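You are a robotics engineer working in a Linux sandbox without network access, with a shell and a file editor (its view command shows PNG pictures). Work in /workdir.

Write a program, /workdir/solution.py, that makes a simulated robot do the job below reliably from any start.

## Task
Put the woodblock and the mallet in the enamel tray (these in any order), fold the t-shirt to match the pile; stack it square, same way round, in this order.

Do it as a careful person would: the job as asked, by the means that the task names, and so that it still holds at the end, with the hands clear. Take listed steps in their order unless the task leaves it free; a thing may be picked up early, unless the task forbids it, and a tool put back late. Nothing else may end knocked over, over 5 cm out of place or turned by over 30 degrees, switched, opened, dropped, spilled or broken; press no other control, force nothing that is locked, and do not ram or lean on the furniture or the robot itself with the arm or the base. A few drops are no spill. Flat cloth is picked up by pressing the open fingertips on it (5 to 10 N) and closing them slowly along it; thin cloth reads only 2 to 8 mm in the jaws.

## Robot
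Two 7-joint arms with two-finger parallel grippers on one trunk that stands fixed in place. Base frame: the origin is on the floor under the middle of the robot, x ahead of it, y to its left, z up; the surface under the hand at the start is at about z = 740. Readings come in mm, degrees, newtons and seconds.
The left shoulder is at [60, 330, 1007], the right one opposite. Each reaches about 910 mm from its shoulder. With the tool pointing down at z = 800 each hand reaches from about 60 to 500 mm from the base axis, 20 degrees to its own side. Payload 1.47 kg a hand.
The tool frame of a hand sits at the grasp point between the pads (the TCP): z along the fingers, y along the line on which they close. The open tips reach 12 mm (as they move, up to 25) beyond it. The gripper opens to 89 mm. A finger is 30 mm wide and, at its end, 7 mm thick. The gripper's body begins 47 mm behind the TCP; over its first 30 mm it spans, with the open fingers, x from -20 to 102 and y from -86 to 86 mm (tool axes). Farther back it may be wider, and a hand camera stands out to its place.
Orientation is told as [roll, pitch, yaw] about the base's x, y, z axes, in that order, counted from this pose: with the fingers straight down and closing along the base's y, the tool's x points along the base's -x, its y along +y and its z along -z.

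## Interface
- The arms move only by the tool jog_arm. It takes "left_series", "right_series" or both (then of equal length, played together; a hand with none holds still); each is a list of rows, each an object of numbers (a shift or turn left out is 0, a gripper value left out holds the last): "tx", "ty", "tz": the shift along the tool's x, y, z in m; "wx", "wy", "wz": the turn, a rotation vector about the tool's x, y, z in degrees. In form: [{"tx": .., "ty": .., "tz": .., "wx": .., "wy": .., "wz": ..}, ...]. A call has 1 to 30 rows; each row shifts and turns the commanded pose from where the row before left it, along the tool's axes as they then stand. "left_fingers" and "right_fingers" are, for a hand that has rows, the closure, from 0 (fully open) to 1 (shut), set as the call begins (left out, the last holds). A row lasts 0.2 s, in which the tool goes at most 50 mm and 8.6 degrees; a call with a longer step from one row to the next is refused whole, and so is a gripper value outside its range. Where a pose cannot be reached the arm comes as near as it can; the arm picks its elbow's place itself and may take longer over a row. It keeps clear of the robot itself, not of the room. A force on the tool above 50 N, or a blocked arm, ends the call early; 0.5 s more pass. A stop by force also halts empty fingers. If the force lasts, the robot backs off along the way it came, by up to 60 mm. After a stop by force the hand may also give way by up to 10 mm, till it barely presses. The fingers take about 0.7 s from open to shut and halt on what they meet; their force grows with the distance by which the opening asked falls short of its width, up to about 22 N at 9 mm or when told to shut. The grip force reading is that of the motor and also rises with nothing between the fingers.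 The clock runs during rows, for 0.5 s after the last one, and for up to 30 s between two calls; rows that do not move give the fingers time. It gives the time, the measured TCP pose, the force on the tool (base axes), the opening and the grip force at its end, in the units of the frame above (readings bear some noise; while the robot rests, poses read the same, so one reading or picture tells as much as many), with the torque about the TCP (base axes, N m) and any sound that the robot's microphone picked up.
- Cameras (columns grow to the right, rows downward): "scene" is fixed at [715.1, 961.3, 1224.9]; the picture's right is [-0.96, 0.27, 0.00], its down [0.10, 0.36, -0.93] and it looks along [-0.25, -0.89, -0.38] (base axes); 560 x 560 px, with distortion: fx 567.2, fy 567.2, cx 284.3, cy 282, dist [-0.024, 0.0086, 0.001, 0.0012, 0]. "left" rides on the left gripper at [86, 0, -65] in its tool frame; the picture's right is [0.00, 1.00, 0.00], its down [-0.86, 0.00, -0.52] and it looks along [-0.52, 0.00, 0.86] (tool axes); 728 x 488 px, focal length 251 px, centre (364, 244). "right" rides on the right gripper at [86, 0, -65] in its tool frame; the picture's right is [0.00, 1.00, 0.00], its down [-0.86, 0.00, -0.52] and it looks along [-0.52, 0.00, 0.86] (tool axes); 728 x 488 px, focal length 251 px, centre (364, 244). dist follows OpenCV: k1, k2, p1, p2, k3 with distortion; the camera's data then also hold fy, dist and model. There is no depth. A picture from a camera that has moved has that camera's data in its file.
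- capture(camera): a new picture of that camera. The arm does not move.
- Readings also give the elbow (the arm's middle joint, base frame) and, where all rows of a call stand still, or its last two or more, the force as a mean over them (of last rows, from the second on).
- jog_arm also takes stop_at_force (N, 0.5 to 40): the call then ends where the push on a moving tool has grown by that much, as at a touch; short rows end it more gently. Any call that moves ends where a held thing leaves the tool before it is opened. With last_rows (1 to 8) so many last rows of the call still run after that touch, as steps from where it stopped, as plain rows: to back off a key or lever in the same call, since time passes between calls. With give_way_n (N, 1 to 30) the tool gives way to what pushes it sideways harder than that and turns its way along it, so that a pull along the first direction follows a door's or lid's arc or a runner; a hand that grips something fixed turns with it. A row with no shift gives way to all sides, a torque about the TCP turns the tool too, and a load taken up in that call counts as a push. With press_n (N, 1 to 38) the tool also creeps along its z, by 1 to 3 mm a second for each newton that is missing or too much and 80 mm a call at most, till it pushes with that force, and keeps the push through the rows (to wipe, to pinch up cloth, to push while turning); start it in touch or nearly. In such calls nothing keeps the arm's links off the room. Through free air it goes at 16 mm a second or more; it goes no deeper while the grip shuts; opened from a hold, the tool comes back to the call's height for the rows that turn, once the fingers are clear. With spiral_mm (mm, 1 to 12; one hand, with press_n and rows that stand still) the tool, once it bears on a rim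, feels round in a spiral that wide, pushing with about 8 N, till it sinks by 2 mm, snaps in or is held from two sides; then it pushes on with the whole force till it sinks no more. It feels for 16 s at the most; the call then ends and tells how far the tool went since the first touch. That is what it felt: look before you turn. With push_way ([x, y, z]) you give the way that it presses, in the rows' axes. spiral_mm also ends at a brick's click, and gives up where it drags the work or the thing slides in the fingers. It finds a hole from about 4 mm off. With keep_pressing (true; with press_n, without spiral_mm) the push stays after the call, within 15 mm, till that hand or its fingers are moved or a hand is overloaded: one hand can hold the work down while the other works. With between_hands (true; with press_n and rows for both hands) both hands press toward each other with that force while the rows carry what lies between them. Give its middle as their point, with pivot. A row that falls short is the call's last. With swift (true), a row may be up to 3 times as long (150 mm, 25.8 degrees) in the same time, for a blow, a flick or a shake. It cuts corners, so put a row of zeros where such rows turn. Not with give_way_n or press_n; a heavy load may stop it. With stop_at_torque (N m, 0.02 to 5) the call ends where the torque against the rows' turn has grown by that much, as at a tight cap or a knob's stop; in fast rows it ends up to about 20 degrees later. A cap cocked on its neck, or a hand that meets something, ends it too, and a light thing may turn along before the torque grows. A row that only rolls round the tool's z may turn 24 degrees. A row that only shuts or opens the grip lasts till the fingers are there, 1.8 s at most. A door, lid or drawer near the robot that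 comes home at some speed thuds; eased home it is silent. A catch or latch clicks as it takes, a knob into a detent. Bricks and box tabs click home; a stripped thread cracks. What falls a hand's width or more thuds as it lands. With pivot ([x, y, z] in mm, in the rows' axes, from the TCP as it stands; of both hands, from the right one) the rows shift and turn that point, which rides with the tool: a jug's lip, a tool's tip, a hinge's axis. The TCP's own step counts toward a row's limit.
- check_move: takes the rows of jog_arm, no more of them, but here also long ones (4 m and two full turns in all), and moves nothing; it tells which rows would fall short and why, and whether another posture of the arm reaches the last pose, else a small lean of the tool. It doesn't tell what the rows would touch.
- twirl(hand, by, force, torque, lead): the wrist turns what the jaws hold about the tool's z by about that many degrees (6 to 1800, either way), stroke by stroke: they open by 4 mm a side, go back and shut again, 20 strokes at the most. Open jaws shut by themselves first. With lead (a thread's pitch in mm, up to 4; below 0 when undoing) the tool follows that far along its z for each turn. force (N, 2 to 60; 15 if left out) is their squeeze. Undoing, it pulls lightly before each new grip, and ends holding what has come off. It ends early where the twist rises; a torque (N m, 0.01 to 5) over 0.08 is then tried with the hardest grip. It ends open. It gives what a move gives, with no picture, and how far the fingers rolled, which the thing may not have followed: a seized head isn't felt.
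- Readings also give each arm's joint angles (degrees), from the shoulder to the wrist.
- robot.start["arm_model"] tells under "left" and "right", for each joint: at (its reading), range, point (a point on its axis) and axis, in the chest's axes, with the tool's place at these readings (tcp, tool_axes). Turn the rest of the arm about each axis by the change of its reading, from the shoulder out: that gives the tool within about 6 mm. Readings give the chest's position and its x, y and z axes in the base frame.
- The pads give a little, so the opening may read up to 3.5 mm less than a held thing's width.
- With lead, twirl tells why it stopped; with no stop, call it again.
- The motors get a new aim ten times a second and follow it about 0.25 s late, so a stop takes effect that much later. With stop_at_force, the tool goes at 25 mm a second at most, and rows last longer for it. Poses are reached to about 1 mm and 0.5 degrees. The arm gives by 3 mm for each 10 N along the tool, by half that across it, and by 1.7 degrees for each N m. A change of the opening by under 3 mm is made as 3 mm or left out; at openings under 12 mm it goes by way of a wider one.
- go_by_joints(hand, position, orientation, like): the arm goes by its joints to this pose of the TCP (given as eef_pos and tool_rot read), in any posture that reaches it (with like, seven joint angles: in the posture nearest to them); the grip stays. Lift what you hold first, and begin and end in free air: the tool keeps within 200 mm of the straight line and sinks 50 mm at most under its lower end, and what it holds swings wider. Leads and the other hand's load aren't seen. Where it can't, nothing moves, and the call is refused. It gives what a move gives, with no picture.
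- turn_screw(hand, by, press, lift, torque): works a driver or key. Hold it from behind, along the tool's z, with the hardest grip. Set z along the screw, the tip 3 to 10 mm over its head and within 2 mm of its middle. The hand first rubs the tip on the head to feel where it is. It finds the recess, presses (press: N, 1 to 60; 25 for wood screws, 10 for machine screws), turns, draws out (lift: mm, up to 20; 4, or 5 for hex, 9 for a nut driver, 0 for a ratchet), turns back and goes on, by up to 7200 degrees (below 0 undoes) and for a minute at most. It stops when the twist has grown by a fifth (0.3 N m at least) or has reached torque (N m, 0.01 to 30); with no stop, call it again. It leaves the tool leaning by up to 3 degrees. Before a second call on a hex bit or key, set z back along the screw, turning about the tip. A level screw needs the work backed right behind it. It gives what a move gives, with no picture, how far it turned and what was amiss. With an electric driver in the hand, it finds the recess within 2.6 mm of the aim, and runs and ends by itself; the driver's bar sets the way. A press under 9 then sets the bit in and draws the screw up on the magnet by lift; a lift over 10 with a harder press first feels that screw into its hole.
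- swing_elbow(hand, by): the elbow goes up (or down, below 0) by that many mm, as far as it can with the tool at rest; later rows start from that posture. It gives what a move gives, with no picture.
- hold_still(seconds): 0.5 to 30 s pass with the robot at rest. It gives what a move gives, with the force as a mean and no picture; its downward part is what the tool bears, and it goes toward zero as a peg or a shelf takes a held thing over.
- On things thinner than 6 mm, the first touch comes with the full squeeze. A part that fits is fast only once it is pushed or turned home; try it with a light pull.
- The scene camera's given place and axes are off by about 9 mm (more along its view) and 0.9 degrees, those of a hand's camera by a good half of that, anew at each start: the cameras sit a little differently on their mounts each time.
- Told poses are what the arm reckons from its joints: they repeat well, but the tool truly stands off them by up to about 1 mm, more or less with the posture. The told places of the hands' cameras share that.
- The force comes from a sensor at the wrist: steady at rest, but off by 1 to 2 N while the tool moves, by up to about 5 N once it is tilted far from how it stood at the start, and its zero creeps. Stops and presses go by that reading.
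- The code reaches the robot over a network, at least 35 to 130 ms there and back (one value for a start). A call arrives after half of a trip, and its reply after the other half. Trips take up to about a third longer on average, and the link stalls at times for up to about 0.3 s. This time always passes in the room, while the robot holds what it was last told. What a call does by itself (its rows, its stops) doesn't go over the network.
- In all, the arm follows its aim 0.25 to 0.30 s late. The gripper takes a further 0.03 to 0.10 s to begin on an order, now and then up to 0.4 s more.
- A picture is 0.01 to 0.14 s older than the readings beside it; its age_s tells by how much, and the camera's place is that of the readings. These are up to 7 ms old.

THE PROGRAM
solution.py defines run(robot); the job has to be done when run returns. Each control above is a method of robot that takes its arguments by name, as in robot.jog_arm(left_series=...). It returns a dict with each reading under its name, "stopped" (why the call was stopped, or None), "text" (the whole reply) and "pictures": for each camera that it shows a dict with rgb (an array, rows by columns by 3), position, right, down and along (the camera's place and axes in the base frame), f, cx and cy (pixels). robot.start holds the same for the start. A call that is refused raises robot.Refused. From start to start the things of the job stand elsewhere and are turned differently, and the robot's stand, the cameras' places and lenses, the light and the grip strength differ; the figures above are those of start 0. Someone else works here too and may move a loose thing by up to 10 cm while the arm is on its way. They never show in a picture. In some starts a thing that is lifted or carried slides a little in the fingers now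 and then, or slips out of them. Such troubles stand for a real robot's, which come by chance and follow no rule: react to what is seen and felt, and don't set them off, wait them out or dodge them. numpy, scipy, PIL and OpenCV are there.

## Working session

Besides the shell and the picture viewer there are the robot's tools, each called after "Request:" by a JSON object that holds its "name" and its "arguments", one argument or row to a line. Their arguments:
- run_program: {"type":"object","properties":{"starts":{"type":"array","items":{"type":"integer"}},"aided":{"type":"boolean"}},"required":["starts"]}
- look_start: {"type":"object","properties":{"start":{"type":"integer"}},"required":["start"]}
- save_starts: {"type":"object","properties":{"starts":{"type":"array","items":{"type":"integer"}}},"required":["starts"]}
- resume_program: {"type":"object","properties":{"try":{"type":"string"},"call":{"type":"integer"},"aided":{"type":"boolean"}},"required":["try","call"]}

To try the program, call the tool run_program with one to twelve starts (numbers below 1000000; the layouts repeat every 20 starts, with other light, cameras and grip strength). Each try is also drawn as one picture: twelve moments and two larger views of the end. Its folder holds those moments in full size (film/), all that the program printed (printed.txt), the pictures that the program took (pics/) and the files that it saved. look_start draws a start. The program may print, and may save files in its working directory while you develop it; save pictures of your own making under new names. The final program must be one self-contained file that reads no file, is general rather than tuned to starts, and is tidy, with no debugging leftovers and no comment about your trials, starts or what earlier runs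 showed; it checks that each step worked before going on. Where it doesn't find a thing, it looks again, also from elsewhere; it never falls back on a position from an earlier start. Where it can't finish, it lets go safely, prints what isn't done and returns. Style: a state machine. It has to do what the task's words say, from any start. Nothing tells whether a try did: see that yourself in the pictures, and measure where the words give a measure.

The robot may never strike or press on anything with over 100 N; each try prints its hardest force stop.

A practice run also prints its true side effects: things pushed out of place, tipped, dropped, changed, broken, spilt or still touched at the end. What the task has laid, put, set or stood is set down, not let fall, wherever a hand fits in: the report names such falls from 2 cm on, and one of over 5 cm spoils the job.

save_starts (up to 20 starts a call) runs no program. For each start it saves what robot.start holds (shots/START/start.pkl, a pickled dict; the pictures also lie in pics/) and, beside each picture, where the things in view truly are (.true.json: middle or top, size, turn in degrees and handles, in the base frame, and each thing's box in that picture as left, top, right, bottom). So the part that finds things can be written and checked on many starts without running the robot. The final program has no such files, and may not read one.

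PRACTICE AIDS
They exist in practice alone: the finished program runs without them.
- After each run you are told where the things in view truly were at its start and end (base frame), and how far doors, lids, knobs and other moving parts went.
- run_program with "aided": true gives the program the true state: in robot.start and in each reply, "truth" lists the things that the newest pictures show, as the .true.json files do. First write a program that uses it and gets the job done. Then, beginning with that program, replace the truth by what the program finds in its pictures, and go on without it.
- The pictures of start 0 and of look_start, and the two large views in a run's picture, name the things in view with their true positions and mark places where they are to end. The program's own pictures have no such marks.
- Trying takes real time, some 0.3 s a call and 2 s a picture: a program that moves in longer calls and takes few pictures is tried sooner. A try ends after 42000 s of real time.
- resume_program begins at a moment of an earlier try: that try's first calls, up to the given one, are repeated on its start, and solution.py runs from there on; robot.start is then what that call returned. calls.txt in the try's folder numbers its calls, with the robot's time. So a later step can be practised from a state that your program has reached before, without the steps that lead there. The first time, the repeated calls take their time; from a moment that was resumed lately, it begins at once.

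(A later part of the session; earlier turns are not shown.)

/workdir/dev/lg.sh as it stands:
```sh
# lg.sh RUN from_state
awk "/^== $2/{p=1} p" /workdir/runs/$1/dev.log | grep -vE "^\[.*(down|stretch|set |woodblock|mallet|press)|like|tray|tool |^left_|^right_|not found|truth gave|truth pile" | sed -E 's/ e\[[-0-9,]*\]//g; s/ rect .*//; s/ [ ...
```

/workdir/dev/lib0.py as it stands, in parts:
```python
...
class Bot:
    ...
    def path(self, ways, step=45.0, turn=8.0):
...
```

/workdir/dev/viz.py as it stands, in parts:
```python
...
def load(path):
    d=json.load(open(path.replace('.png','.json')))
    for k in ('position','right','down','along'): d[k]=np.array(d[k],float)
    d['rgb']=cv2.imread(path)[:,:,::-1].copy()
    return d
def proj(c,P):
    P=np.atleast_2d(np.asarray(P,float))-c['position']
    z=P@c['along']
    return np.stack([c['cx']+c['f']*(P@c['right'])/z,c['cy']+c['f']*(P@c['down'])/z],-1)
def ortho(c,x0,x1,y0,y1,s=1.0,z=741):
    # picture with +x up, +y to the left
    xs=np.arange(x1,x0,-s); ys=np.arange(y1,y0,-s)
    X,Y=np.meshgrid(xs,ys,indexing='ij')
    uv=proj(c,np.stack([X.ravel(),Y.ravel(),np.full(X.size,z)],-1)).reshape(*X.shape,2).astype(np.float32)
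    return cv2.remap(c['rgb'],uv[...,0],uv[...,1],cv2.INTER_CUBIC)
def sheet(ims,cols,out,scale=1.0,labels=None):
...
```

View /tmp/a.png

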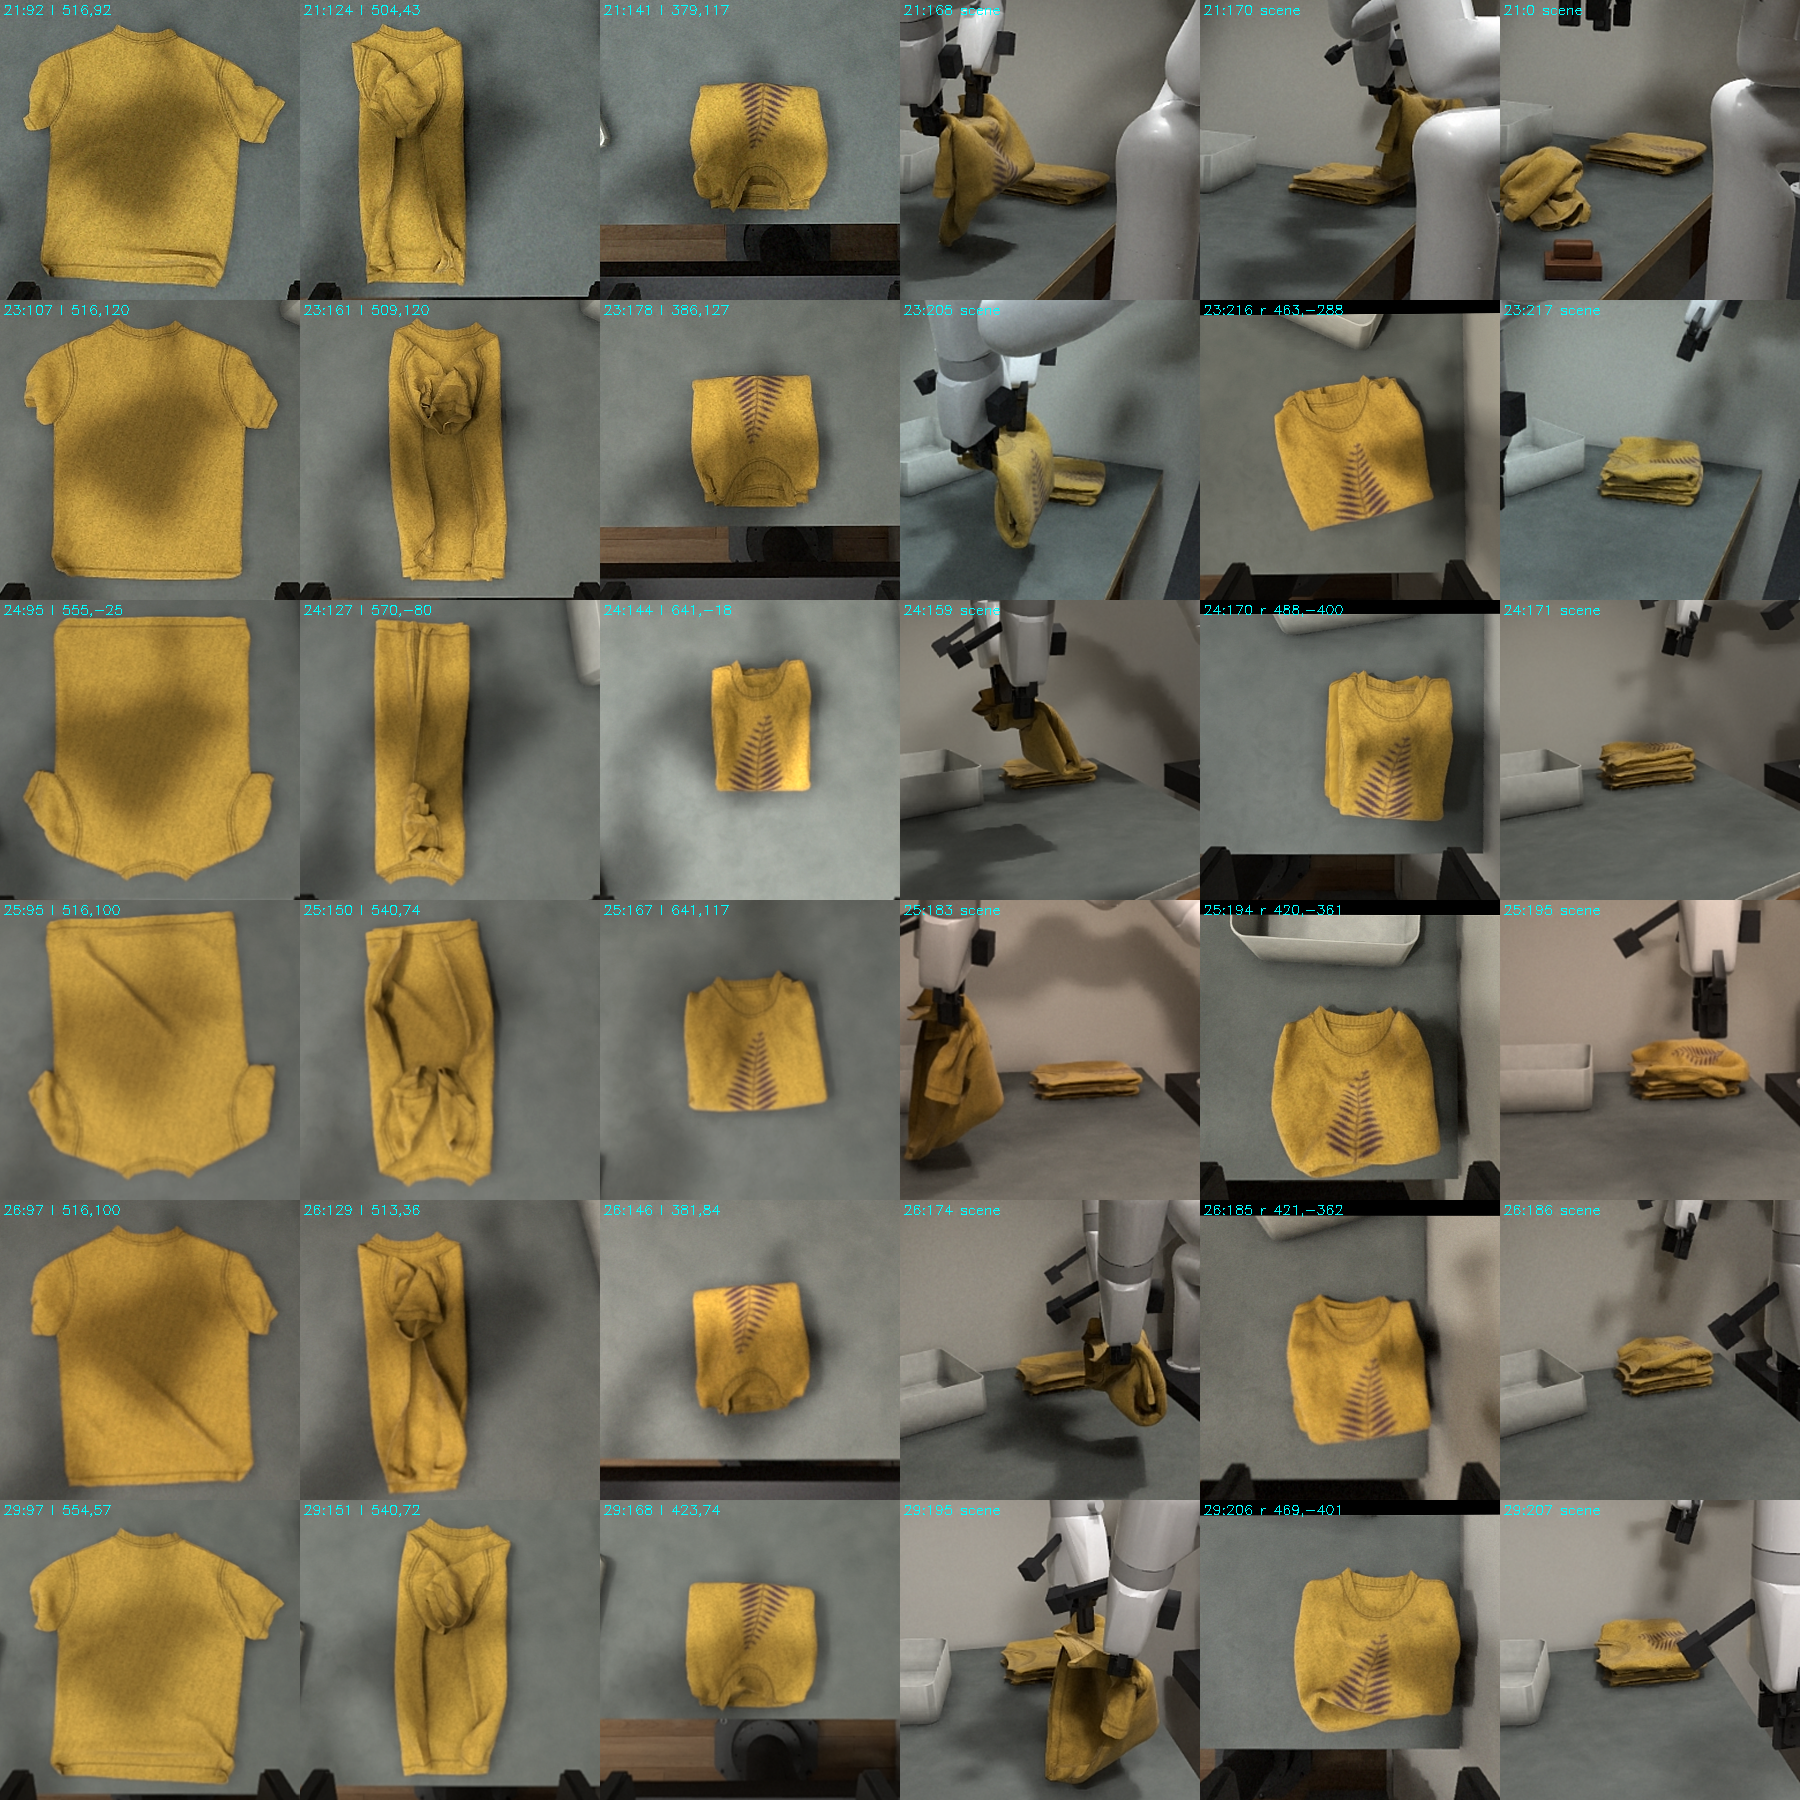

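View /tmp/b.png

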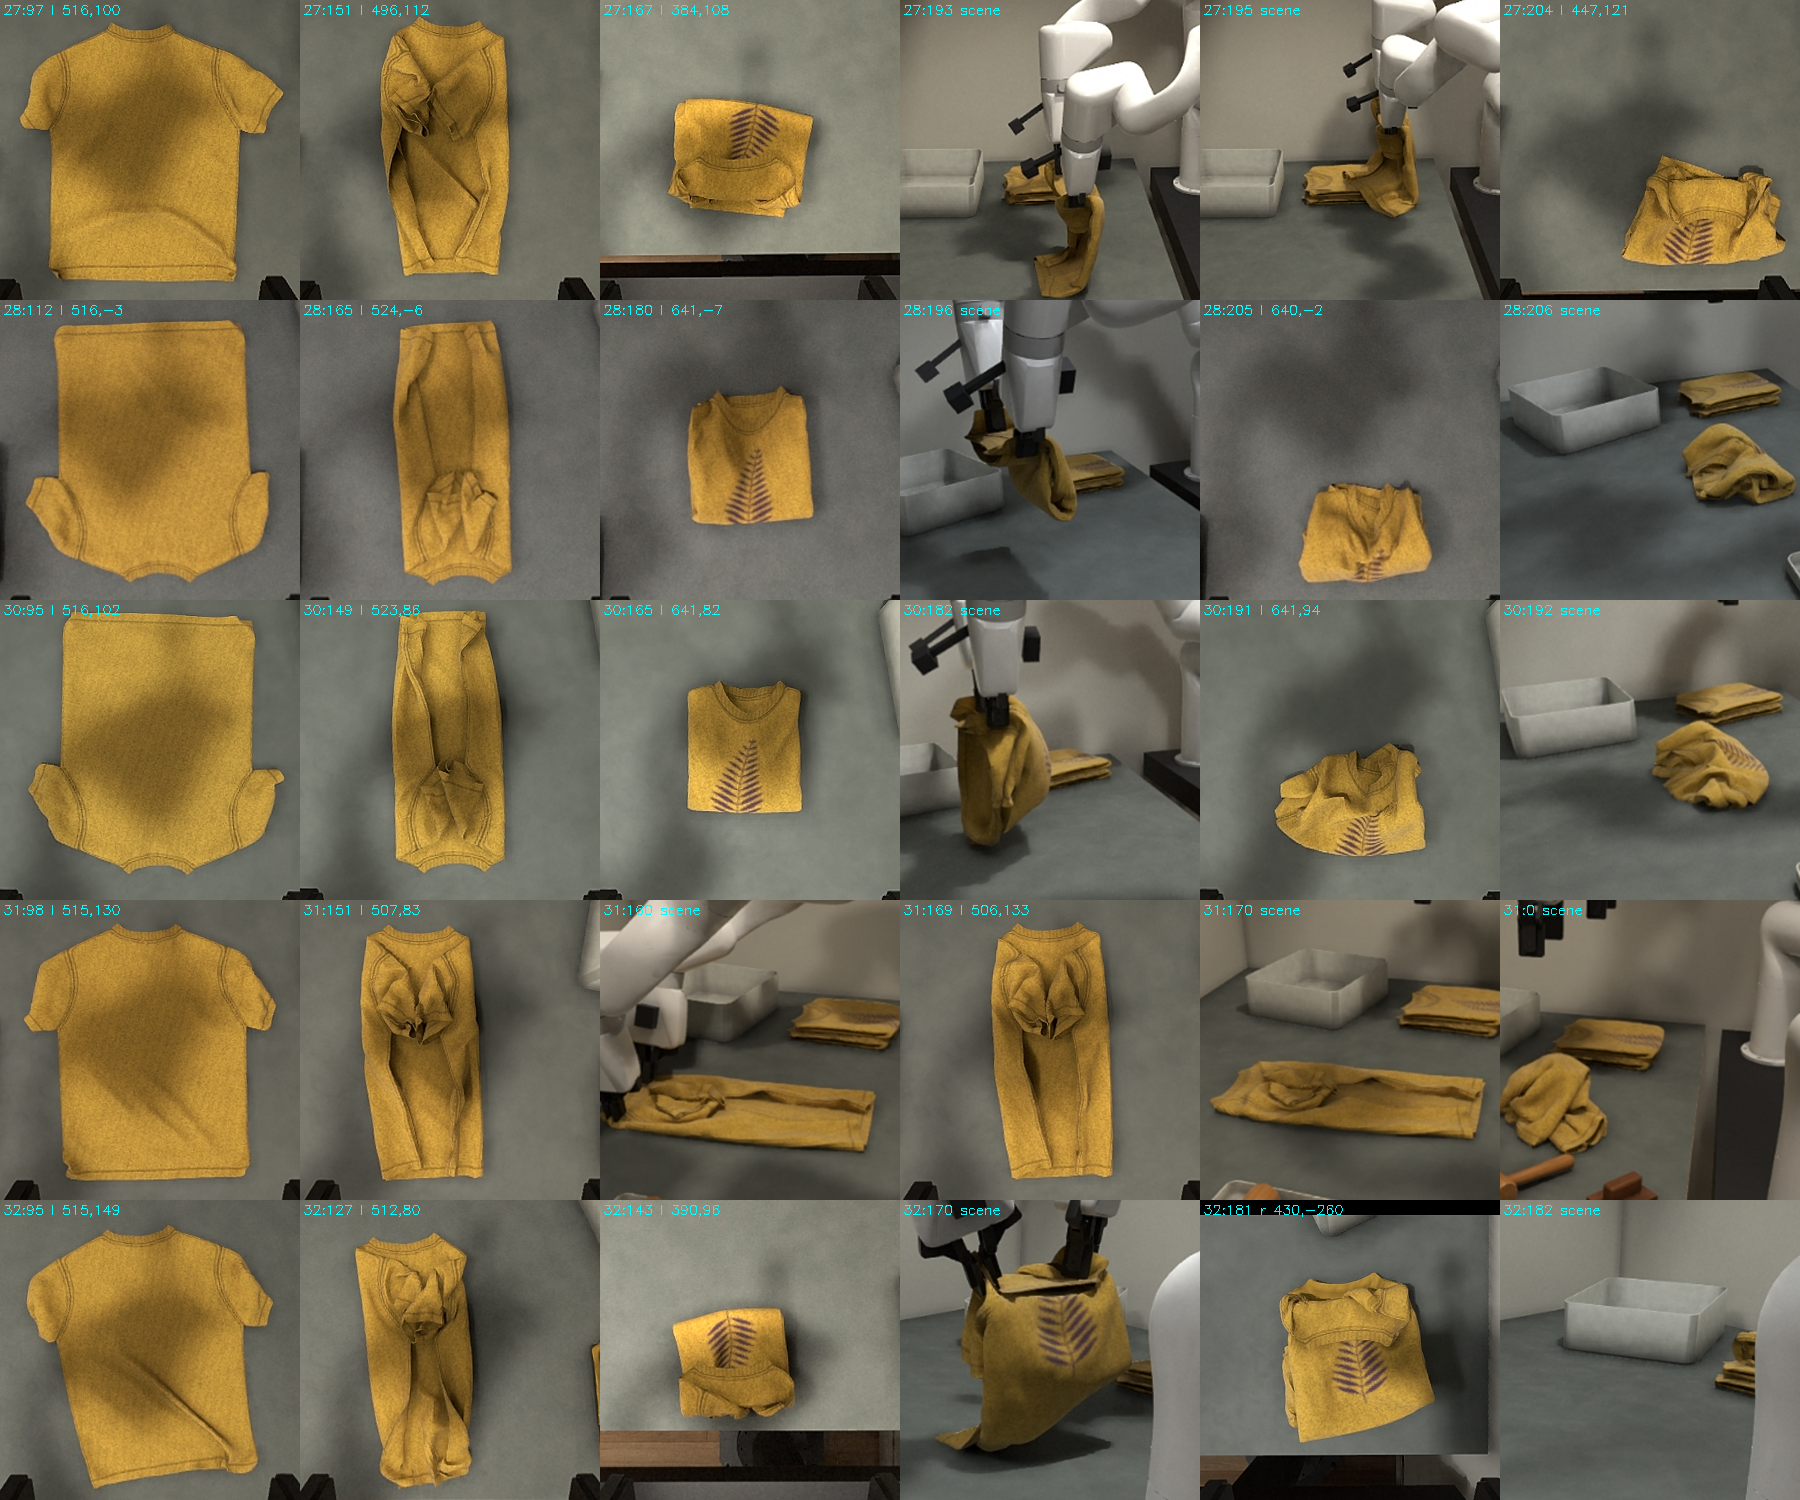

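```bash
cd /workdir; for s in 27 28 29 30 31; do echo "=========== $s"; sh dev/lg.sh 008_start$s fold_half | grep -v "truth twist\|release"; done
```

```text
=========== 27
== fold_half
   half top 432 hem 0 edges 107 -95 goal -3 to 55
[ 2635|215.7] pinch     l:[673,193,743,180,0,-18] F[-1,-1,7] w3.7 r:[672,30,742,-180,0,18] F[-1,0,5] w3.7
[ 2805|219.0] half      l:[344,189,771,180,0,-18] F[0,0,0] w3.7 r:[343,23,771,-180,0,18] F[0,1,0] w3.7
   truth half own [[299,122,750],[299,165,761],[355,181,759],[334,118,745],[367,122,767]] top 797.0 open 0.27
   packet [371. 119.] 173 187x231 fill 0.90
== stack
[ 3296|240.0] twisted   l:[447,118,733,69,0,0] F[0,0,6] w89.7 r:[450,-220,999,-180,0,0] F[0,1,0] w35.6
   packet [446. 121.] 6 186x229 fill 0.89
   pile [ 456. -321.] 0 210x176 [[456.0, -321.0, 771.0], -90.0]
   stack edges 106 -106
   SHORT right [ 495   41  740 -174   -1   10] [ 497   46  745 -174   -1   11] None time: 260.0
[ 3612|260.0] pinch     l:[480,204,748,185,3,-25] F[0,-6,12] w8.5 r:[497,49,750,-174,-1,11] F[0,6,12] w7.6
[ 3731|261.6] lift3     l:[417,200,942,186,2,-24] F[1,-5,0] w7.1 r:[434,38,938,-174,-1,9] F[0,6,-1] w6.9
   SHORT right [ 351 -405  934 -180    0  -10] [ 350 -406  940 -180   -1  -11] None time: 265.1
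[ 4044|265.1] over      l:[350,-239,934,180,0,-34] F[1,-6,0] w7.1 r:[350,-402,940,-180,-1,-11] F[-1,7,0] w6.9
MISHAP a move with the cloth fell short
[ 4044|265.1] mishap    l:[350,-239,934,180,0,-34] F[1,-6,0] w7.1 r:[350,-402,940,-180,-1,-11] F[-1,7,0] w6.9
=========== 28
== fold_half
   half top 430 hem -7 edges 85 -97 goal -3 to 34
[ 2942|246.4] pinch     l:[349,57,744,23,1,-15] F[0,0,5] w4.0 r:[356,-87,743,-17,0,15] F[0,0,5] w3.6
[ 3196|251.5] half      l:[700,70,776,153,2,-38] F[0,-1,0] w3.6 r:[707,-71,775,-147,-1,38] F[1,0,0] w3.6
   truth half own [[719,29,746],[725,-24,749],[633,-72,762],[620,60,752],[738,-1,747]] top 788.0 open 0.27
   packet [639.  -1.] 4 220x202 fill 0.89
== stack
   pile [ 392. -418.] 5 217x183 [[393.0, -419.0, 771.0], -84.0]
   stack edges 95 -100
   SHORT right [ 703  -75  737 -176   -1   10] [ 705  -72  743 -175    0   11] None time: 280.1
[ 3549|280.1] pinch     l:[690,71,746,184,2,-24] F[-1,-4,8] w4.8 r:[705,-69,747,-175,0,11] F[0,5,9] w7.6
   SHORT right [ 627  -80  978 -176   -1   10] [ 626  -78  972 -176   -2    9] None time: 281.9
[ 3657|281.9] lift3     l:[613,67,974,184,1,-24] F[1,-6,-2] w4.4 r:[626,-76,971,-176,-2,9] F[1,5,-2] w7.6
MISHAP a move with the cloth fell short
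[ 3657|281.9] mishap    l:[613,67,974,184,1,-24] F[1,-6,-2] w4.4 r:[626,-76,971,-176,-2,9] F[1,5,-2] w7.6
=========== 29
== fold_half
   half top 421 hem -13 edges 94 -87 goal -0 to 29
[ 2813|219.5] pinch     l:[719,133,743,177,-1,-15] F[-1,-1,6] w4.0 r:[711,-11,742,-183,1,15] F[0,0,5] w4.4
[ 3030|224.3] half      l:[374,145,776,47,-2,-38] F[0,-2,1] w3.6 r:[366,7,776,-53,2,38] F[0,1,0] w4.0
   truth half own [[360,28,755],[343,105,745],[428,156,751],[430,-4,768],[355,77,746]] top 788.0 open 0.29
   packet [429.  69.] 180 212x220 fill 0.90
== stack
[ 3504|249.2] twisted   l:[485,67,732,65,0,0] F[-1,0,4] w88.7
   packet [484.  69.] 6 213x220 fill 0.86
   pile [ 469. -434.] 0 216x182 [[470.0, -435.0, 771.0], -89.0]
   stack edges 102 -107
[ 3851|269.9] pinch     l:[537,151,747,161,2,-24] F[-1,-3,10] w5.1 r:[555,-6,747,-149,-1,10] F[-2,2,11] w6.8
[ 4005|271.8] lift3     l:[460,145,976,161,3,-24] F[0,-4,0] w5.1 r:[477,-18,976,-149,-1,10] F[0,3,-1] w6.5
[ 4265|275.5] over      l:[350,-356,967,155,0,-34] F[0,-4,0] w5.1 r:[350,-519,967,-155,0,-10] F[0,3,0] w6.5
[ 4480|278.7] stack     l:[528,-357,807,155,5,-41] F[-1,-4,0] w4.8 r:[530,-519,794,-155,0,-10] F[-1,3,4] w6.5
   truth end own [[476,-467,783],[540,-476,783],[475,-537,805],[466,-364,783],[580,-446,783]] top 829.0 open 0.32
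=========== 30
== fold_half
   half top 428 hem -4 edges 83 -97 goal -19 to 33
[ 3197|219.3] pinch     l:[350,152,744,270,1,-10] F[0,0,6] w2.0 r:[351,26,746,-270,0,10] F[1,0,8] w2.0
[ 3371|223.5] half      l:[713,167,768,270,0,-10] F[0,1,1] w2.0 r:[713,38,769,-270,7,14] F[0,0,0] w2.0
   truth half own [[718,152,756],[708,37,754],[630,44,755],[660,105,749],[742,84,747]] top 779.0 open 0.27
   packet [644.  94.] 0 214x186 fill 0.91
== stack
   pile [ 437. -318.] 21 219x185 [[438.0, -318.0, 771.0], -69.0]
   stack edges 93 -87
   SHORT right [ 699   29  739 -180    3   12] [ 701   32  744 -180    4   12] None time: 255.5
[ 3925|255.5] pinch     l:[700,162,742,180,0,-24] F[-1,-2,7] w4.0 r:[701,34,749,-180,4,12] F[0,4,10] w7.5
   SHORT right [ 626   29  972 -180    0   10] [ 626   28  966 -180   -1   10] None time: 257.3
[ 4085|257.3] lift3     l:[624,161,969,180,0,-24] F[-1,-3,-1] w3.6 r:[626,30,965,-180,-1,10] F[0,3,-2] w6.8
MISHAP a move with the cloth fell short
[ 4085|257.3] mishap    l:[624,161,969,180,0,-24] F[-1,-3,-1] w3.6 r:[626,30,965,-180,-1,10] F[0,3,-2] w6.8
=========== 31
== fold_half
   half top 429 hem 0 edges 95 -85 goal 0 to 34
[ 3198|224.4] pinch     l:[690,204,742,273,1,-10] F[0,0,4] w4.3 r:[696,77,747,-267,7,15] F[-1,1,4] w0.0
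MISHAP no cloth in the fingers
[ 3198|224.4] mishap    l:[690,204,742,273,1,-10] F[0,0,4] w4.3 r:[696,77,747,-267,7,15] F[-1,1,4] w0.0
```

```bash
cd /workdir; for s in 23 24 28 29 30; do echo "=========== $s"; sh dev/lg.sh 008_start$s lay_by_hem | awk '/== fold_half/{exit} {print}' | grep -v "release\|lift2\|frame" ; done
```

```text
=========== 23
== lay_by_hem
[  980|127.3] pinch     l:[474,235,742,226,1,0] F[2,-1,6] w3.1 r:[480,-53,742,-224,0,0] F[1,1,4] w3.5
[ 1305|136.7] lay2      l:[325,270,756,225,-1,0] F[0,-2,0] w3.1 r:[325,-30,758,-225,0,0] F[0,2,0] w3.1
== inspect
   truth inspect own [[302,-31,746],[313,284,742],[610,304,749],[603,-50,741],[717,126,742]] top 769.0 open 0.93
   shirt area 142472 print 0 (array([311., 126.]), -2, 308, 423)
== fold_sides
[ 1477|155.6] pinch     l:[624,323,744,180,0,0] F[0,-1,7] w2.4 r:[450,-200,1001,-180,0,0] F[0,0,0] w36.0
[ 1554|158.1] side      l:[620,131,760,180,0,0] F[0,0,0] w2.4 r:[450,-200,1001,-180,0,0] F[0,0,0] w36.0
   truth sleeve own [[304,-29,746],[347,269,742],[604,139,747],[603,-50,741],[718,127,742]] top 771.0 open 0.76
   collar [424.   4.] edges [[133, -157], [133, -157], [105, -159], [103, -161], [99, -163], [96, -164], [96, -214], [96, -206], [98, -178], [94, -122]]
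[ 1878|175.6] pinch     l:[335,242,743,180,1,0] F[2,-1,7] w5.9 r:[450,-200,1001,-180,0,0] F[0,0,0] w36.0
[ 1957|178.0] side      l:[327,177,756,180,0,0] F[1,0,0] w3.8 r:[450,-200,1001,-180,0,0] F[0,0,0] w36.0
   truth corner own [[296,-24,746],[336,181,770],[594,146,747],[594,-48,741],[711,130,742]] top 771.0 open 0.73
   collar [421.   3.] edges [[81, -153], [85, -153], [91, -155], [95, -155], [97, -158], [98, -162], [98, -216], [100, -202], [98, -176], [94, -104]]
[ 2142|194.0] pinch     r:[585,-76,742,-180,0,0] F[0,1,5] w2.8
[ 2251|197.5] side      r:[584,136,767,-180,1,1] F[0,0,0] w2.8
   truth sleeve own [[323,-17,753],[334,176,770],[592,143,747],[588,119,760],[710,127,742]] top 778.0 open 0.55
   collar [425.  -6.] edges [[73, -143], [77, -131], [85, -103], [89, -99], [93, -97], [93, -97], [93, -95], [93, -95], [93, -95], [87, -93]]
[ 2531|216.1] pinch     r:[340,-1,742,-180,0,0] F[0,1,6] w2.4
[ 2609|217.9] side      r:[323,77,755,-180,0,0] F[0,0,0] w2.4
   truth corner own [[301,87,757],[331,174,769],[591,143,747],[585,115,762],[709,127,742]] top 775.0 open 0.53
   collar [424.   1.] edges [[77, -97], [81, -99], [89, -101], [93, -97], [97, -95], [97, -93], [97, -91], [99, -91], [99, -91], [93, -87]]
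=========== 24
== lay_by_hem
[ 1110|114.7] pinch     l:[672,148,743,132,0,0] F[0,-1,5] w3.2 r:[659,-137,742,-138,0,0] F[0,2,4] w3.2
[ 1425|123.0] lay2      l:[748,117,758,135,6,-2] F[0,0,0] w3.2 r:[748,-168,757,-135,3,1] F[0,1,0] w3.2
== inspect
   truth inspect own [[767,129,742],[765,-175,741],[473,-182,747],[466,140,747],[351,-32,742]] top 769.0 open 0.93
   shirt area 141228 print 0 (array([770., -24.]), -178, 306, 428)
== fold_sides
[ 1608|143.2] pinch     l:[747,119,743,181,5,-2] F[-1,-1,6] w4.9 r:[481,178,747,-130,16,19] F[1,0,4] w2.3
[ 1709|145.8] side      l:[749,25,755,181,13,-5] F[0,0,1] w4.3 r:[483,-31,760,-130,16,19] F[0,0,0] w2.3
   truth side own [[777,6,760],[772,-168,742],[477,-180,747],[475,-41,757],[354,-27,742]] top 777.0 open 0.69
   collar [423.  -5.] edges [[151, -89], [150, -88], [149, -87], [151, -86], [150, -84], [151, -83], [192, -82], [189, -81], [177, -80], [114, -80]]
[ 1957|164.9] pinch     l:[481,-212,750,128,16,-20] F[1,1,6] w6.1 r:[760,-159,743,-178,6,1] F[0,1,5] w2.9
[ 2081|167.5] side      l:[473,-41,767,128,15,-20] F[1,0,1] w4.1 r:[758,-65,755,-178,11,4] F[-1,0,0] w2.9
   truth side own [[779,-16,757],[766,-47,758],[448,-52,768],[481,-46,753],[358,-28,742]] top 789.0 open 0.44
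   collar [425.   0.] edges [[94, -62], [93, -66], [91, -67], [88, -68], [85, -69], [78, -68], [77, -69], [73, -71], [76, -72], [73, -75]]
=========== 28
== lay_by_hem
[ 1175|141.6] pinch     l:[636,170,743,134,0,0] F[0,-2,4] w3.2 r:[631,-115,742,-136,0,0] F[-1,2,5] w3.2
[ 1519|149.9] lay2      l:[710,146,759,135,0,0] F[0,-2,1] w2.8 r:[710,-151,759,-135,0,0] F[1,1,0] w3.2
== inspect
   truth inspect own [[725,158,747],[739,-154,742],[438,-154,748],[430,163,745],[316,-14,742]] top 770.0 open 0.92
   shirt area 140624 print 0 (array([732.,   4.]), -179, 304, 429)
== fold_sides
[ 1683|167.5] pinch     l:[444,199,742,183,0,0] F[0,-2,7] w2.4
[ 1775|170.2] side      l:[452,-14,760,183,0,0] F[0,0,0] w2.4
   truth sleeve own [[735,85,751],[739,-154,742],[438,-154,748],[441,11,759],[318,-11,742]] top 767.0 open 0.74
   collar [425.  -4.] edges [[158, -110], [161, -104], [161, -104], [161, -102], [161, -100], [161, -96], [193, -94], [189, -96], [179, -100], [137, -100]]
[ 1951|183.9] pinch     l:[720,100,745,182,1,-1] F[-1,-1,6] w4.0
[ 2047|186.5] side      l:[706,55,755,182,2,-1] F[0,0,0] w4.0
   truth corner own [[724,32,747],[742,-148,742],[442,-153,748],[444,13,759],[319,-12,742]] top 773.0 open 0.72
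   collar [421.   1.] edges [[156, -76], [157, -84], [157, -95], [158, -101], [158, -98], [161, -96], [189, -93], [187, -95], [178, -96], [126, -96]]
[ 2237|201.8] pinch     r:[444,-185,744,-177,1,0] F[0,2,7] w3.6
[ 2335|203.8] side      r:[434,-30,766,-177,0,0] F[0,0,0] w3.6
   truth sleeve own [[721,27,746],[731,-90,761],[436,-66,756],[444,5,759],[320,-22,742]] top 785.0 open 0.53
   collar [426.  10.] edges [[128, -72], [120, -78], [116, -88], [108, -96], [98, -94], [92, -90], [92, -88], [92, -88], [94, -88], [96, -87]]
[ 2604|221.1] pinch     r:[713,-107,743,-177,0,0] F[0,0,5] w4.0
[ 2695|222.9] side      r:[719,-54,756,-177,5,2] F[0,0,0] w3.6
   truth corner own [[728,29,746],[730,-24,748],[439,-72,757],[445,4,759],[320,-22,742]] top 778.0 open 0.53
   collar [428.   0.] edges [[78, -84], [84, -90], [88, -96], [90, -102], [90, -100], [90, -98], [88, -96], [86, -96], [86, -96], [84, -96]]
=========== 29
== lay_by_hem
[ 1040|115.0] pinch     l:[696,162,742,133,0,0] F[-1,-2,5] w3.6 r:[687,-121,742,-137,0,0] F[-1,2,5] w2.9
[ 1422|125.3] lay2      l:[363,205,756,45,0,0] F[0,-2,0] w3.6 r:[363,-93,757,-45,0,0] F[0,3,0] w2.5
== inspect
   truth inspect own [[343,-72,753],[351,204,758],[639,233,749],[634,-153,746],[750,57,742]] top 768.0 open 0.92
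   shirt area 137816 print 0 (array([340.,  73.]), -5, 297, 418)
== fold_sides
[ 1600|144.5] pinch     l:[645,249,743,178,0,0] F[0,-2,6] w2.5
[ 1660|146.3] side      l:[637,78,760,178,0,0] F[0,0,0] w2.5
   truth sleeve own [[345,-72,753],[349,161,745],[630,84,755],[634,-153,746],[751,60,742]] top 773.0 open 0.76
   collar [419.   2.] edges [[115, -159], [110, -160], [106, -163], [103, -165], [99, -168], [92, -172], [94, -217], [95, -237], [95, -184], [88, -102]]
[ 1846|160.4] pinch     l:[356,174,744,178,0,0] F[-1,-1,9] w4.0
[ 1914|162.4] side      l:[356,128,755,178,0,0] F[0,0,0] w4.0
   truth corner own [[341,-64,753],[341,116,746],[628,87,755],[633,-153,746],[750,60,742]] top 773.0 open 0.75
   collar [425.  -0.] edges [[87, -153], [93, -156], [96, -158], [99, -161], [101, -163], [100, -168], [98, -214], [97, -237], [95, -186], [88, -114]]
[ 2106|177.9] pinch     r:[629,-160,742,-183,0,0] F[0,2,5] w2.5
[ 2195|180.8] side      r:[641,90,767,-183,5,3] F[0,0,-1] w2.5
   truth sleeve own [[341,-2,750],[341,114,746],[627,85,755],[644,88,762],[749,56,742]] top 790.0 open 0.52
   collar [430.  -6.] edges [[79, -108], [85, -104], [89, -103], [94, -103], [96, -103], [96, -98], [94, -98], [93, -94], [91, -92], [85, -95]]
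[ 2438|198.7] pinch     r:[338,-11,744,-183,0,0] F[0,1,8] w5.1
[ 2531|200.5] side      r:[358,21,755,-183,0,0] F[0,0,0] w5.1
   truth corner own [[357,30,755],[338,106,746],[626,84,755],[644,88,762],[749,56,742]] top 789.0 open 0.51
   collar [418.   1.] edges [[77, -75], [86, -85], [92, -94], [96, -98], [98, -96], [99, -92], [97, -89], [97, -89], [96, -85], [88, -89]]
=========== 30
== lay_by_hem
[ 1310|114.9] pinch     l:[629,269,739,132,0,0] F[0,-2,2] w2.9 r:[613,-19,742,-138,0,0] F[0,2,3] w3.6
[ 1611|123.2] lay2      l:[709,252,758,135,0,0] F[0,-2,1] w2.9 r:[709,-48,758,-135,4,2] F[0,2,1] w3.6
== inspect
   truth inspect own [[737,233,746],[734,-69,742],[440,-63,748],[437,260,742],[321,90,742]] top 768.0 open 0.94
   shirt area 140092 print 0 (array([736.,  85.]), 177, 298, 428)
== fold_sides
[ 1786|141.1] pinch     l:[455,297,740,179,0,0] F[0,-1,4] w2.3
[ 1878|143.8] side      l:[450,89,760,179,0,0] F[-1,0,0] w2.3
   truth sleeve own [[711,215,744],[733,-67,742],[440,-63,748],[441,115,758],[323,96,742]] top 769.0 open 0.75
   collar [423.  -4.] edges [[151, -129], [154, -129], [152, -104], [153, -99], [154, -98], [155, -95], [210, -94], [193, -95], [179, -99], [126, -100]]
[ 2230|161.9] pinch     l:[719,192,740,178,0,0] F[-1,0,4] w4.8
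[ 2312|163.7] side      l:[712,140,755,178,0,0] F[0,0,1] w4.4
   truth corner own [[720,148,759],[742,-55,742],[442,-62,748],[445,117,758],[324,96,742]] top 774.0 open 0.71
   collar [416.   1.] edges [[146, -82], [147, -83], [148, -92], [151, -97], [153, -98], [156, -96], [199, -95], [192, -94], [177, -95], [110, -96]]
[ 2572|179.7] pinch     r:[459,-102,743,-180,0,0] F[1,1,7] w2.9
[ 2691|182.3] side      r:[455,94,767,-180,0,0] F[0,0,0] w2.3
   truth sleeve own [[718,145,759],[696,-54,753],[449,55,757],[445,110,758],[326,86,742]] top 775.0 open 0.53
   collar [425.  10.] edges [[101, -65], [139, -71], [119, -79], [109, -87], [101, -87], [91, -87], [92, -86], [94, -86], [94, -88], [96, -88]]
[ 2877|198.6] pinch     r:[693,-25,742,-180,2,1] F[0,0,4] w4.0
[ 2971|201.2] side      r:[721,34,755,-180,12,7] F[0,0,0] w4.0
   truth corner own [[724,158,759],[723,36,769],[458,48,757],[449,108,758],[330,81,742]] top 774.0 open 0.49
   collar [422.   5.] edges [[57, -87], [67, -89], [75, -93], [83, -97], [85, -99], [87, -97], [87, -95], [88, -94], [88, -94], [88, -94]]
```

```bash
cd /workdir; cat dev/viz.py; python3 - <<'E'
import sys; sys.path.insert(0,'/workdir/dev')
from viz import *
import glob
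I=[];L=[]
for s,n,c in ((23,216,(463,-288)),(24,170,(489,-463)),(26,185,(400,-361))):
    p=load(f'/workdir/runs/008_start{s}/pics/{n:03d}_right.png'); im=ortho(p,c[0]-175,c[0]+175,c[1]-175,c[1]+175,0.7,810); I.append(im); L.append(str(s))
for s,n in ((23,217),(24,171),(26,186)):
    p=load(f'/workdir/runs/008_start{s}/pics/{n:03d}_scene.png'); c={23:(463,-288),24:(489,-463),26:(400,-361)}[s]
    u,v=proj(p,[*c,790])[0].astype(int); I.append(cv2.resize(p['rgb'][v-62:v+63,u-62:u+63],(500,500),interpolation=cv2.INTER_CUBIC)); L.append(str(s))
sheet(I,3,'/tmp/a.png',labels=L)
E
grep -h "truth end" runs/008_start{23,24,26}/dev.log; ls runs/008_start23/film
```

```text
import json, numpy as np, cv2
def load(path):
    d=json.load(open(path.replace('.png','.json')))
    for k in ('position','right','down','along'): d[k]=np.array(d[k],float)
    d['rgb']=cv2.imread(path)[:,:,::-1].copy()
    return d
def proj(c,P):
    P=np.atleast_2d(np.asarray(P,float))-c['position']
    z=P@c['along']
    return np.stack([c['cx']+c['f']*(P@c['right'])/z,c['cy']+c['f']*(P@c['down'])/z],-1)
def ortho(c,x0,x1,y0,y1,s=1.0,z=741):
    # picture with +x up, +y to the left
    xs=np.arange(x1,x0,-s); ys=np.arange(y1,y0,-s)
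    X,Y=np.meshgrid(xs,ys,indexing='ij')
    uv=proj(c,np.stack([X.ravel(),Y.ravel(),np.full(X.size,z)],-1)).reshape(*X.shape,2).astype(np.float32)
    return cv2.remap(c['rgb'],uv[...,0],uv[...,1],cv2.INTER_CUBIC)
def sheet(ims,cols,out,scale=1.0,labels=None):
    ims=[cv2.resize(i,None,fx=scale,fy=scale,interpolation=cv2.INTER_AREA) if scale!=1 else i.copy() for i in ims]
    h=max(i.shape[0] for i in ims); w=max(i.shape[1] for i in ims)
    rows=(len(ims)+cols-1)//cols
    M=np.zeros((h*rows,w*cols,3),np.uint8)
    for k,i in enumerate(ims):
        i=np.ascontiguousarray(i)
        if labels: cv2.putText(i,str(labels[k]),(3,14),0,0.45,(0,255,255),1)
        M[(k//cols)*h:(k//cols)*h+i.shape[0],(k%cols)*w:(k%cols)*w+i.shape[1]]=i
    cv2.imwrite(out,M[:,:,::-1])
   truth end own [[558,-234,792],[543,-339,795],[461,-356,795],[417,-231,793],[556,-266,791]] top 825.0 open 0.29 rect [[350,-230],[394,-413],[578,-361],[540,-186]]
   truth end own [[582,-459,791],[561,-487,798],[481,-534,795],[475,-483,802],[581,-475,788]] top 824.0 open 0.22 rect [[379,-544],[581,-546],[582,-393],[390,-394]]
   truth end own [[471,-287,787],[466,-399,789],[382,-410,809],[357,-290,795],[485,-367,783]] top 832.0 open 0.25 rect [[287,-312],[308,-477],[495,-447],[474,-282]]
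00_0s.png
01_29s.png
02_62s.png
03_85s.png
04_102s.png
05_140s.png
06_158s.png
07_198s.png
08_226s.png
09_255s.png
10_298s.png
11_312s.png
```

View /tmp/a.png

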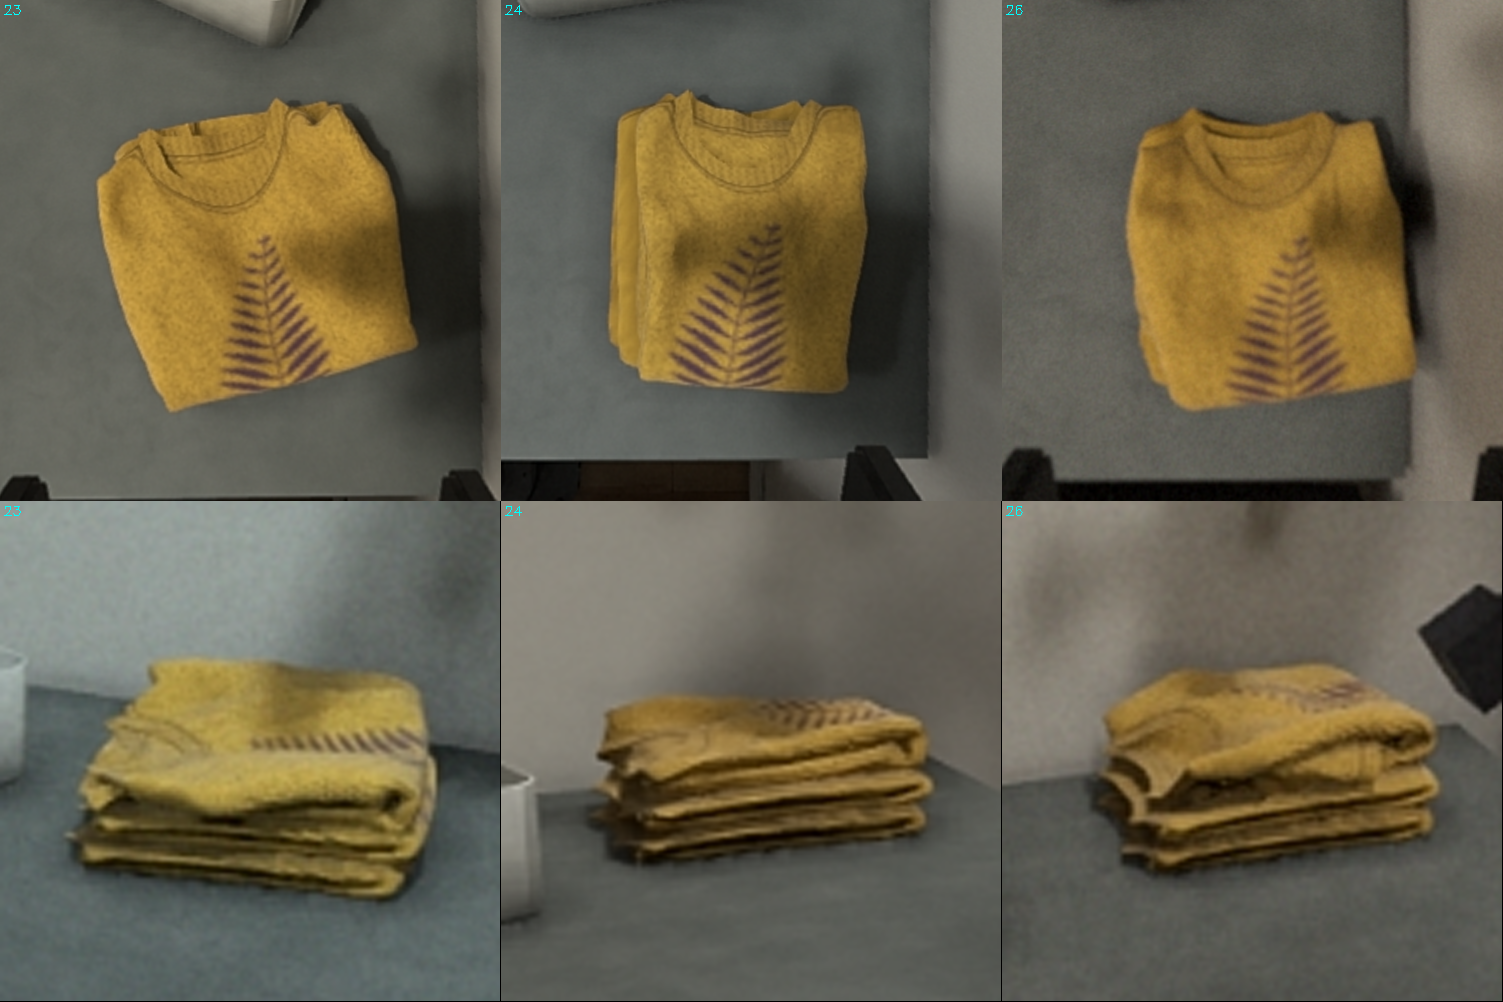

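```bash
cd /workdir; python3 - <<'E'
import json,glob,sys
sys.path.insert(0,'/workdir/dev')
from viz import *
for n in (0,3,4,6,11):
    for cam in ('scene',):
        for t in json.load(open(f'shots/{n}/pics/000_{cam}.true.json')) if True else []:
            if isinstance(t,dict) and 'folded' in t['name']: print(n,t)
print([t for t in json.load(open('shots/0/pics/000_scene.true.json')) if t['name']=='yellow t-shirt'])
I=[];L=[]
for s,n,c,a in ((23,63,(463,-288),10),(24,51,(489,-463),-4),(26,51,(400,-361),-1)):
    p=load(f'/workdir/runs/008_start{s}/pics/{n:03d}_right.png'); im=ortho(p,c[0]-150,c[0]+150,c[1]-150,c[1]+150,0.6,778)
    R=np.array([[np.cos(np.radians(a)),-np.sin(np.radians(a))],[np.sin(np.radians(a)),np.cos(np.radians(a))]])
    q=np.array([[114.5,94.5],[114.5,-94.5],[-114.5,-94.5],[-114.5,94.5]])@R.T
    cv2.polylines(im,[np.int32(np.c_[(150-q[:,1])/0.6,(150-q[:,0])/0.6])],True,(0,255,255),1)
    I.append(im); L.append(str(s))
sheet(I,3,'/tmp/a.png',labels=L)
E
```

```text
Traceback (most recent call last):
  File "<stdin>", line 8, in <module>
TypeError: string indices must be integers, not 'str'
```

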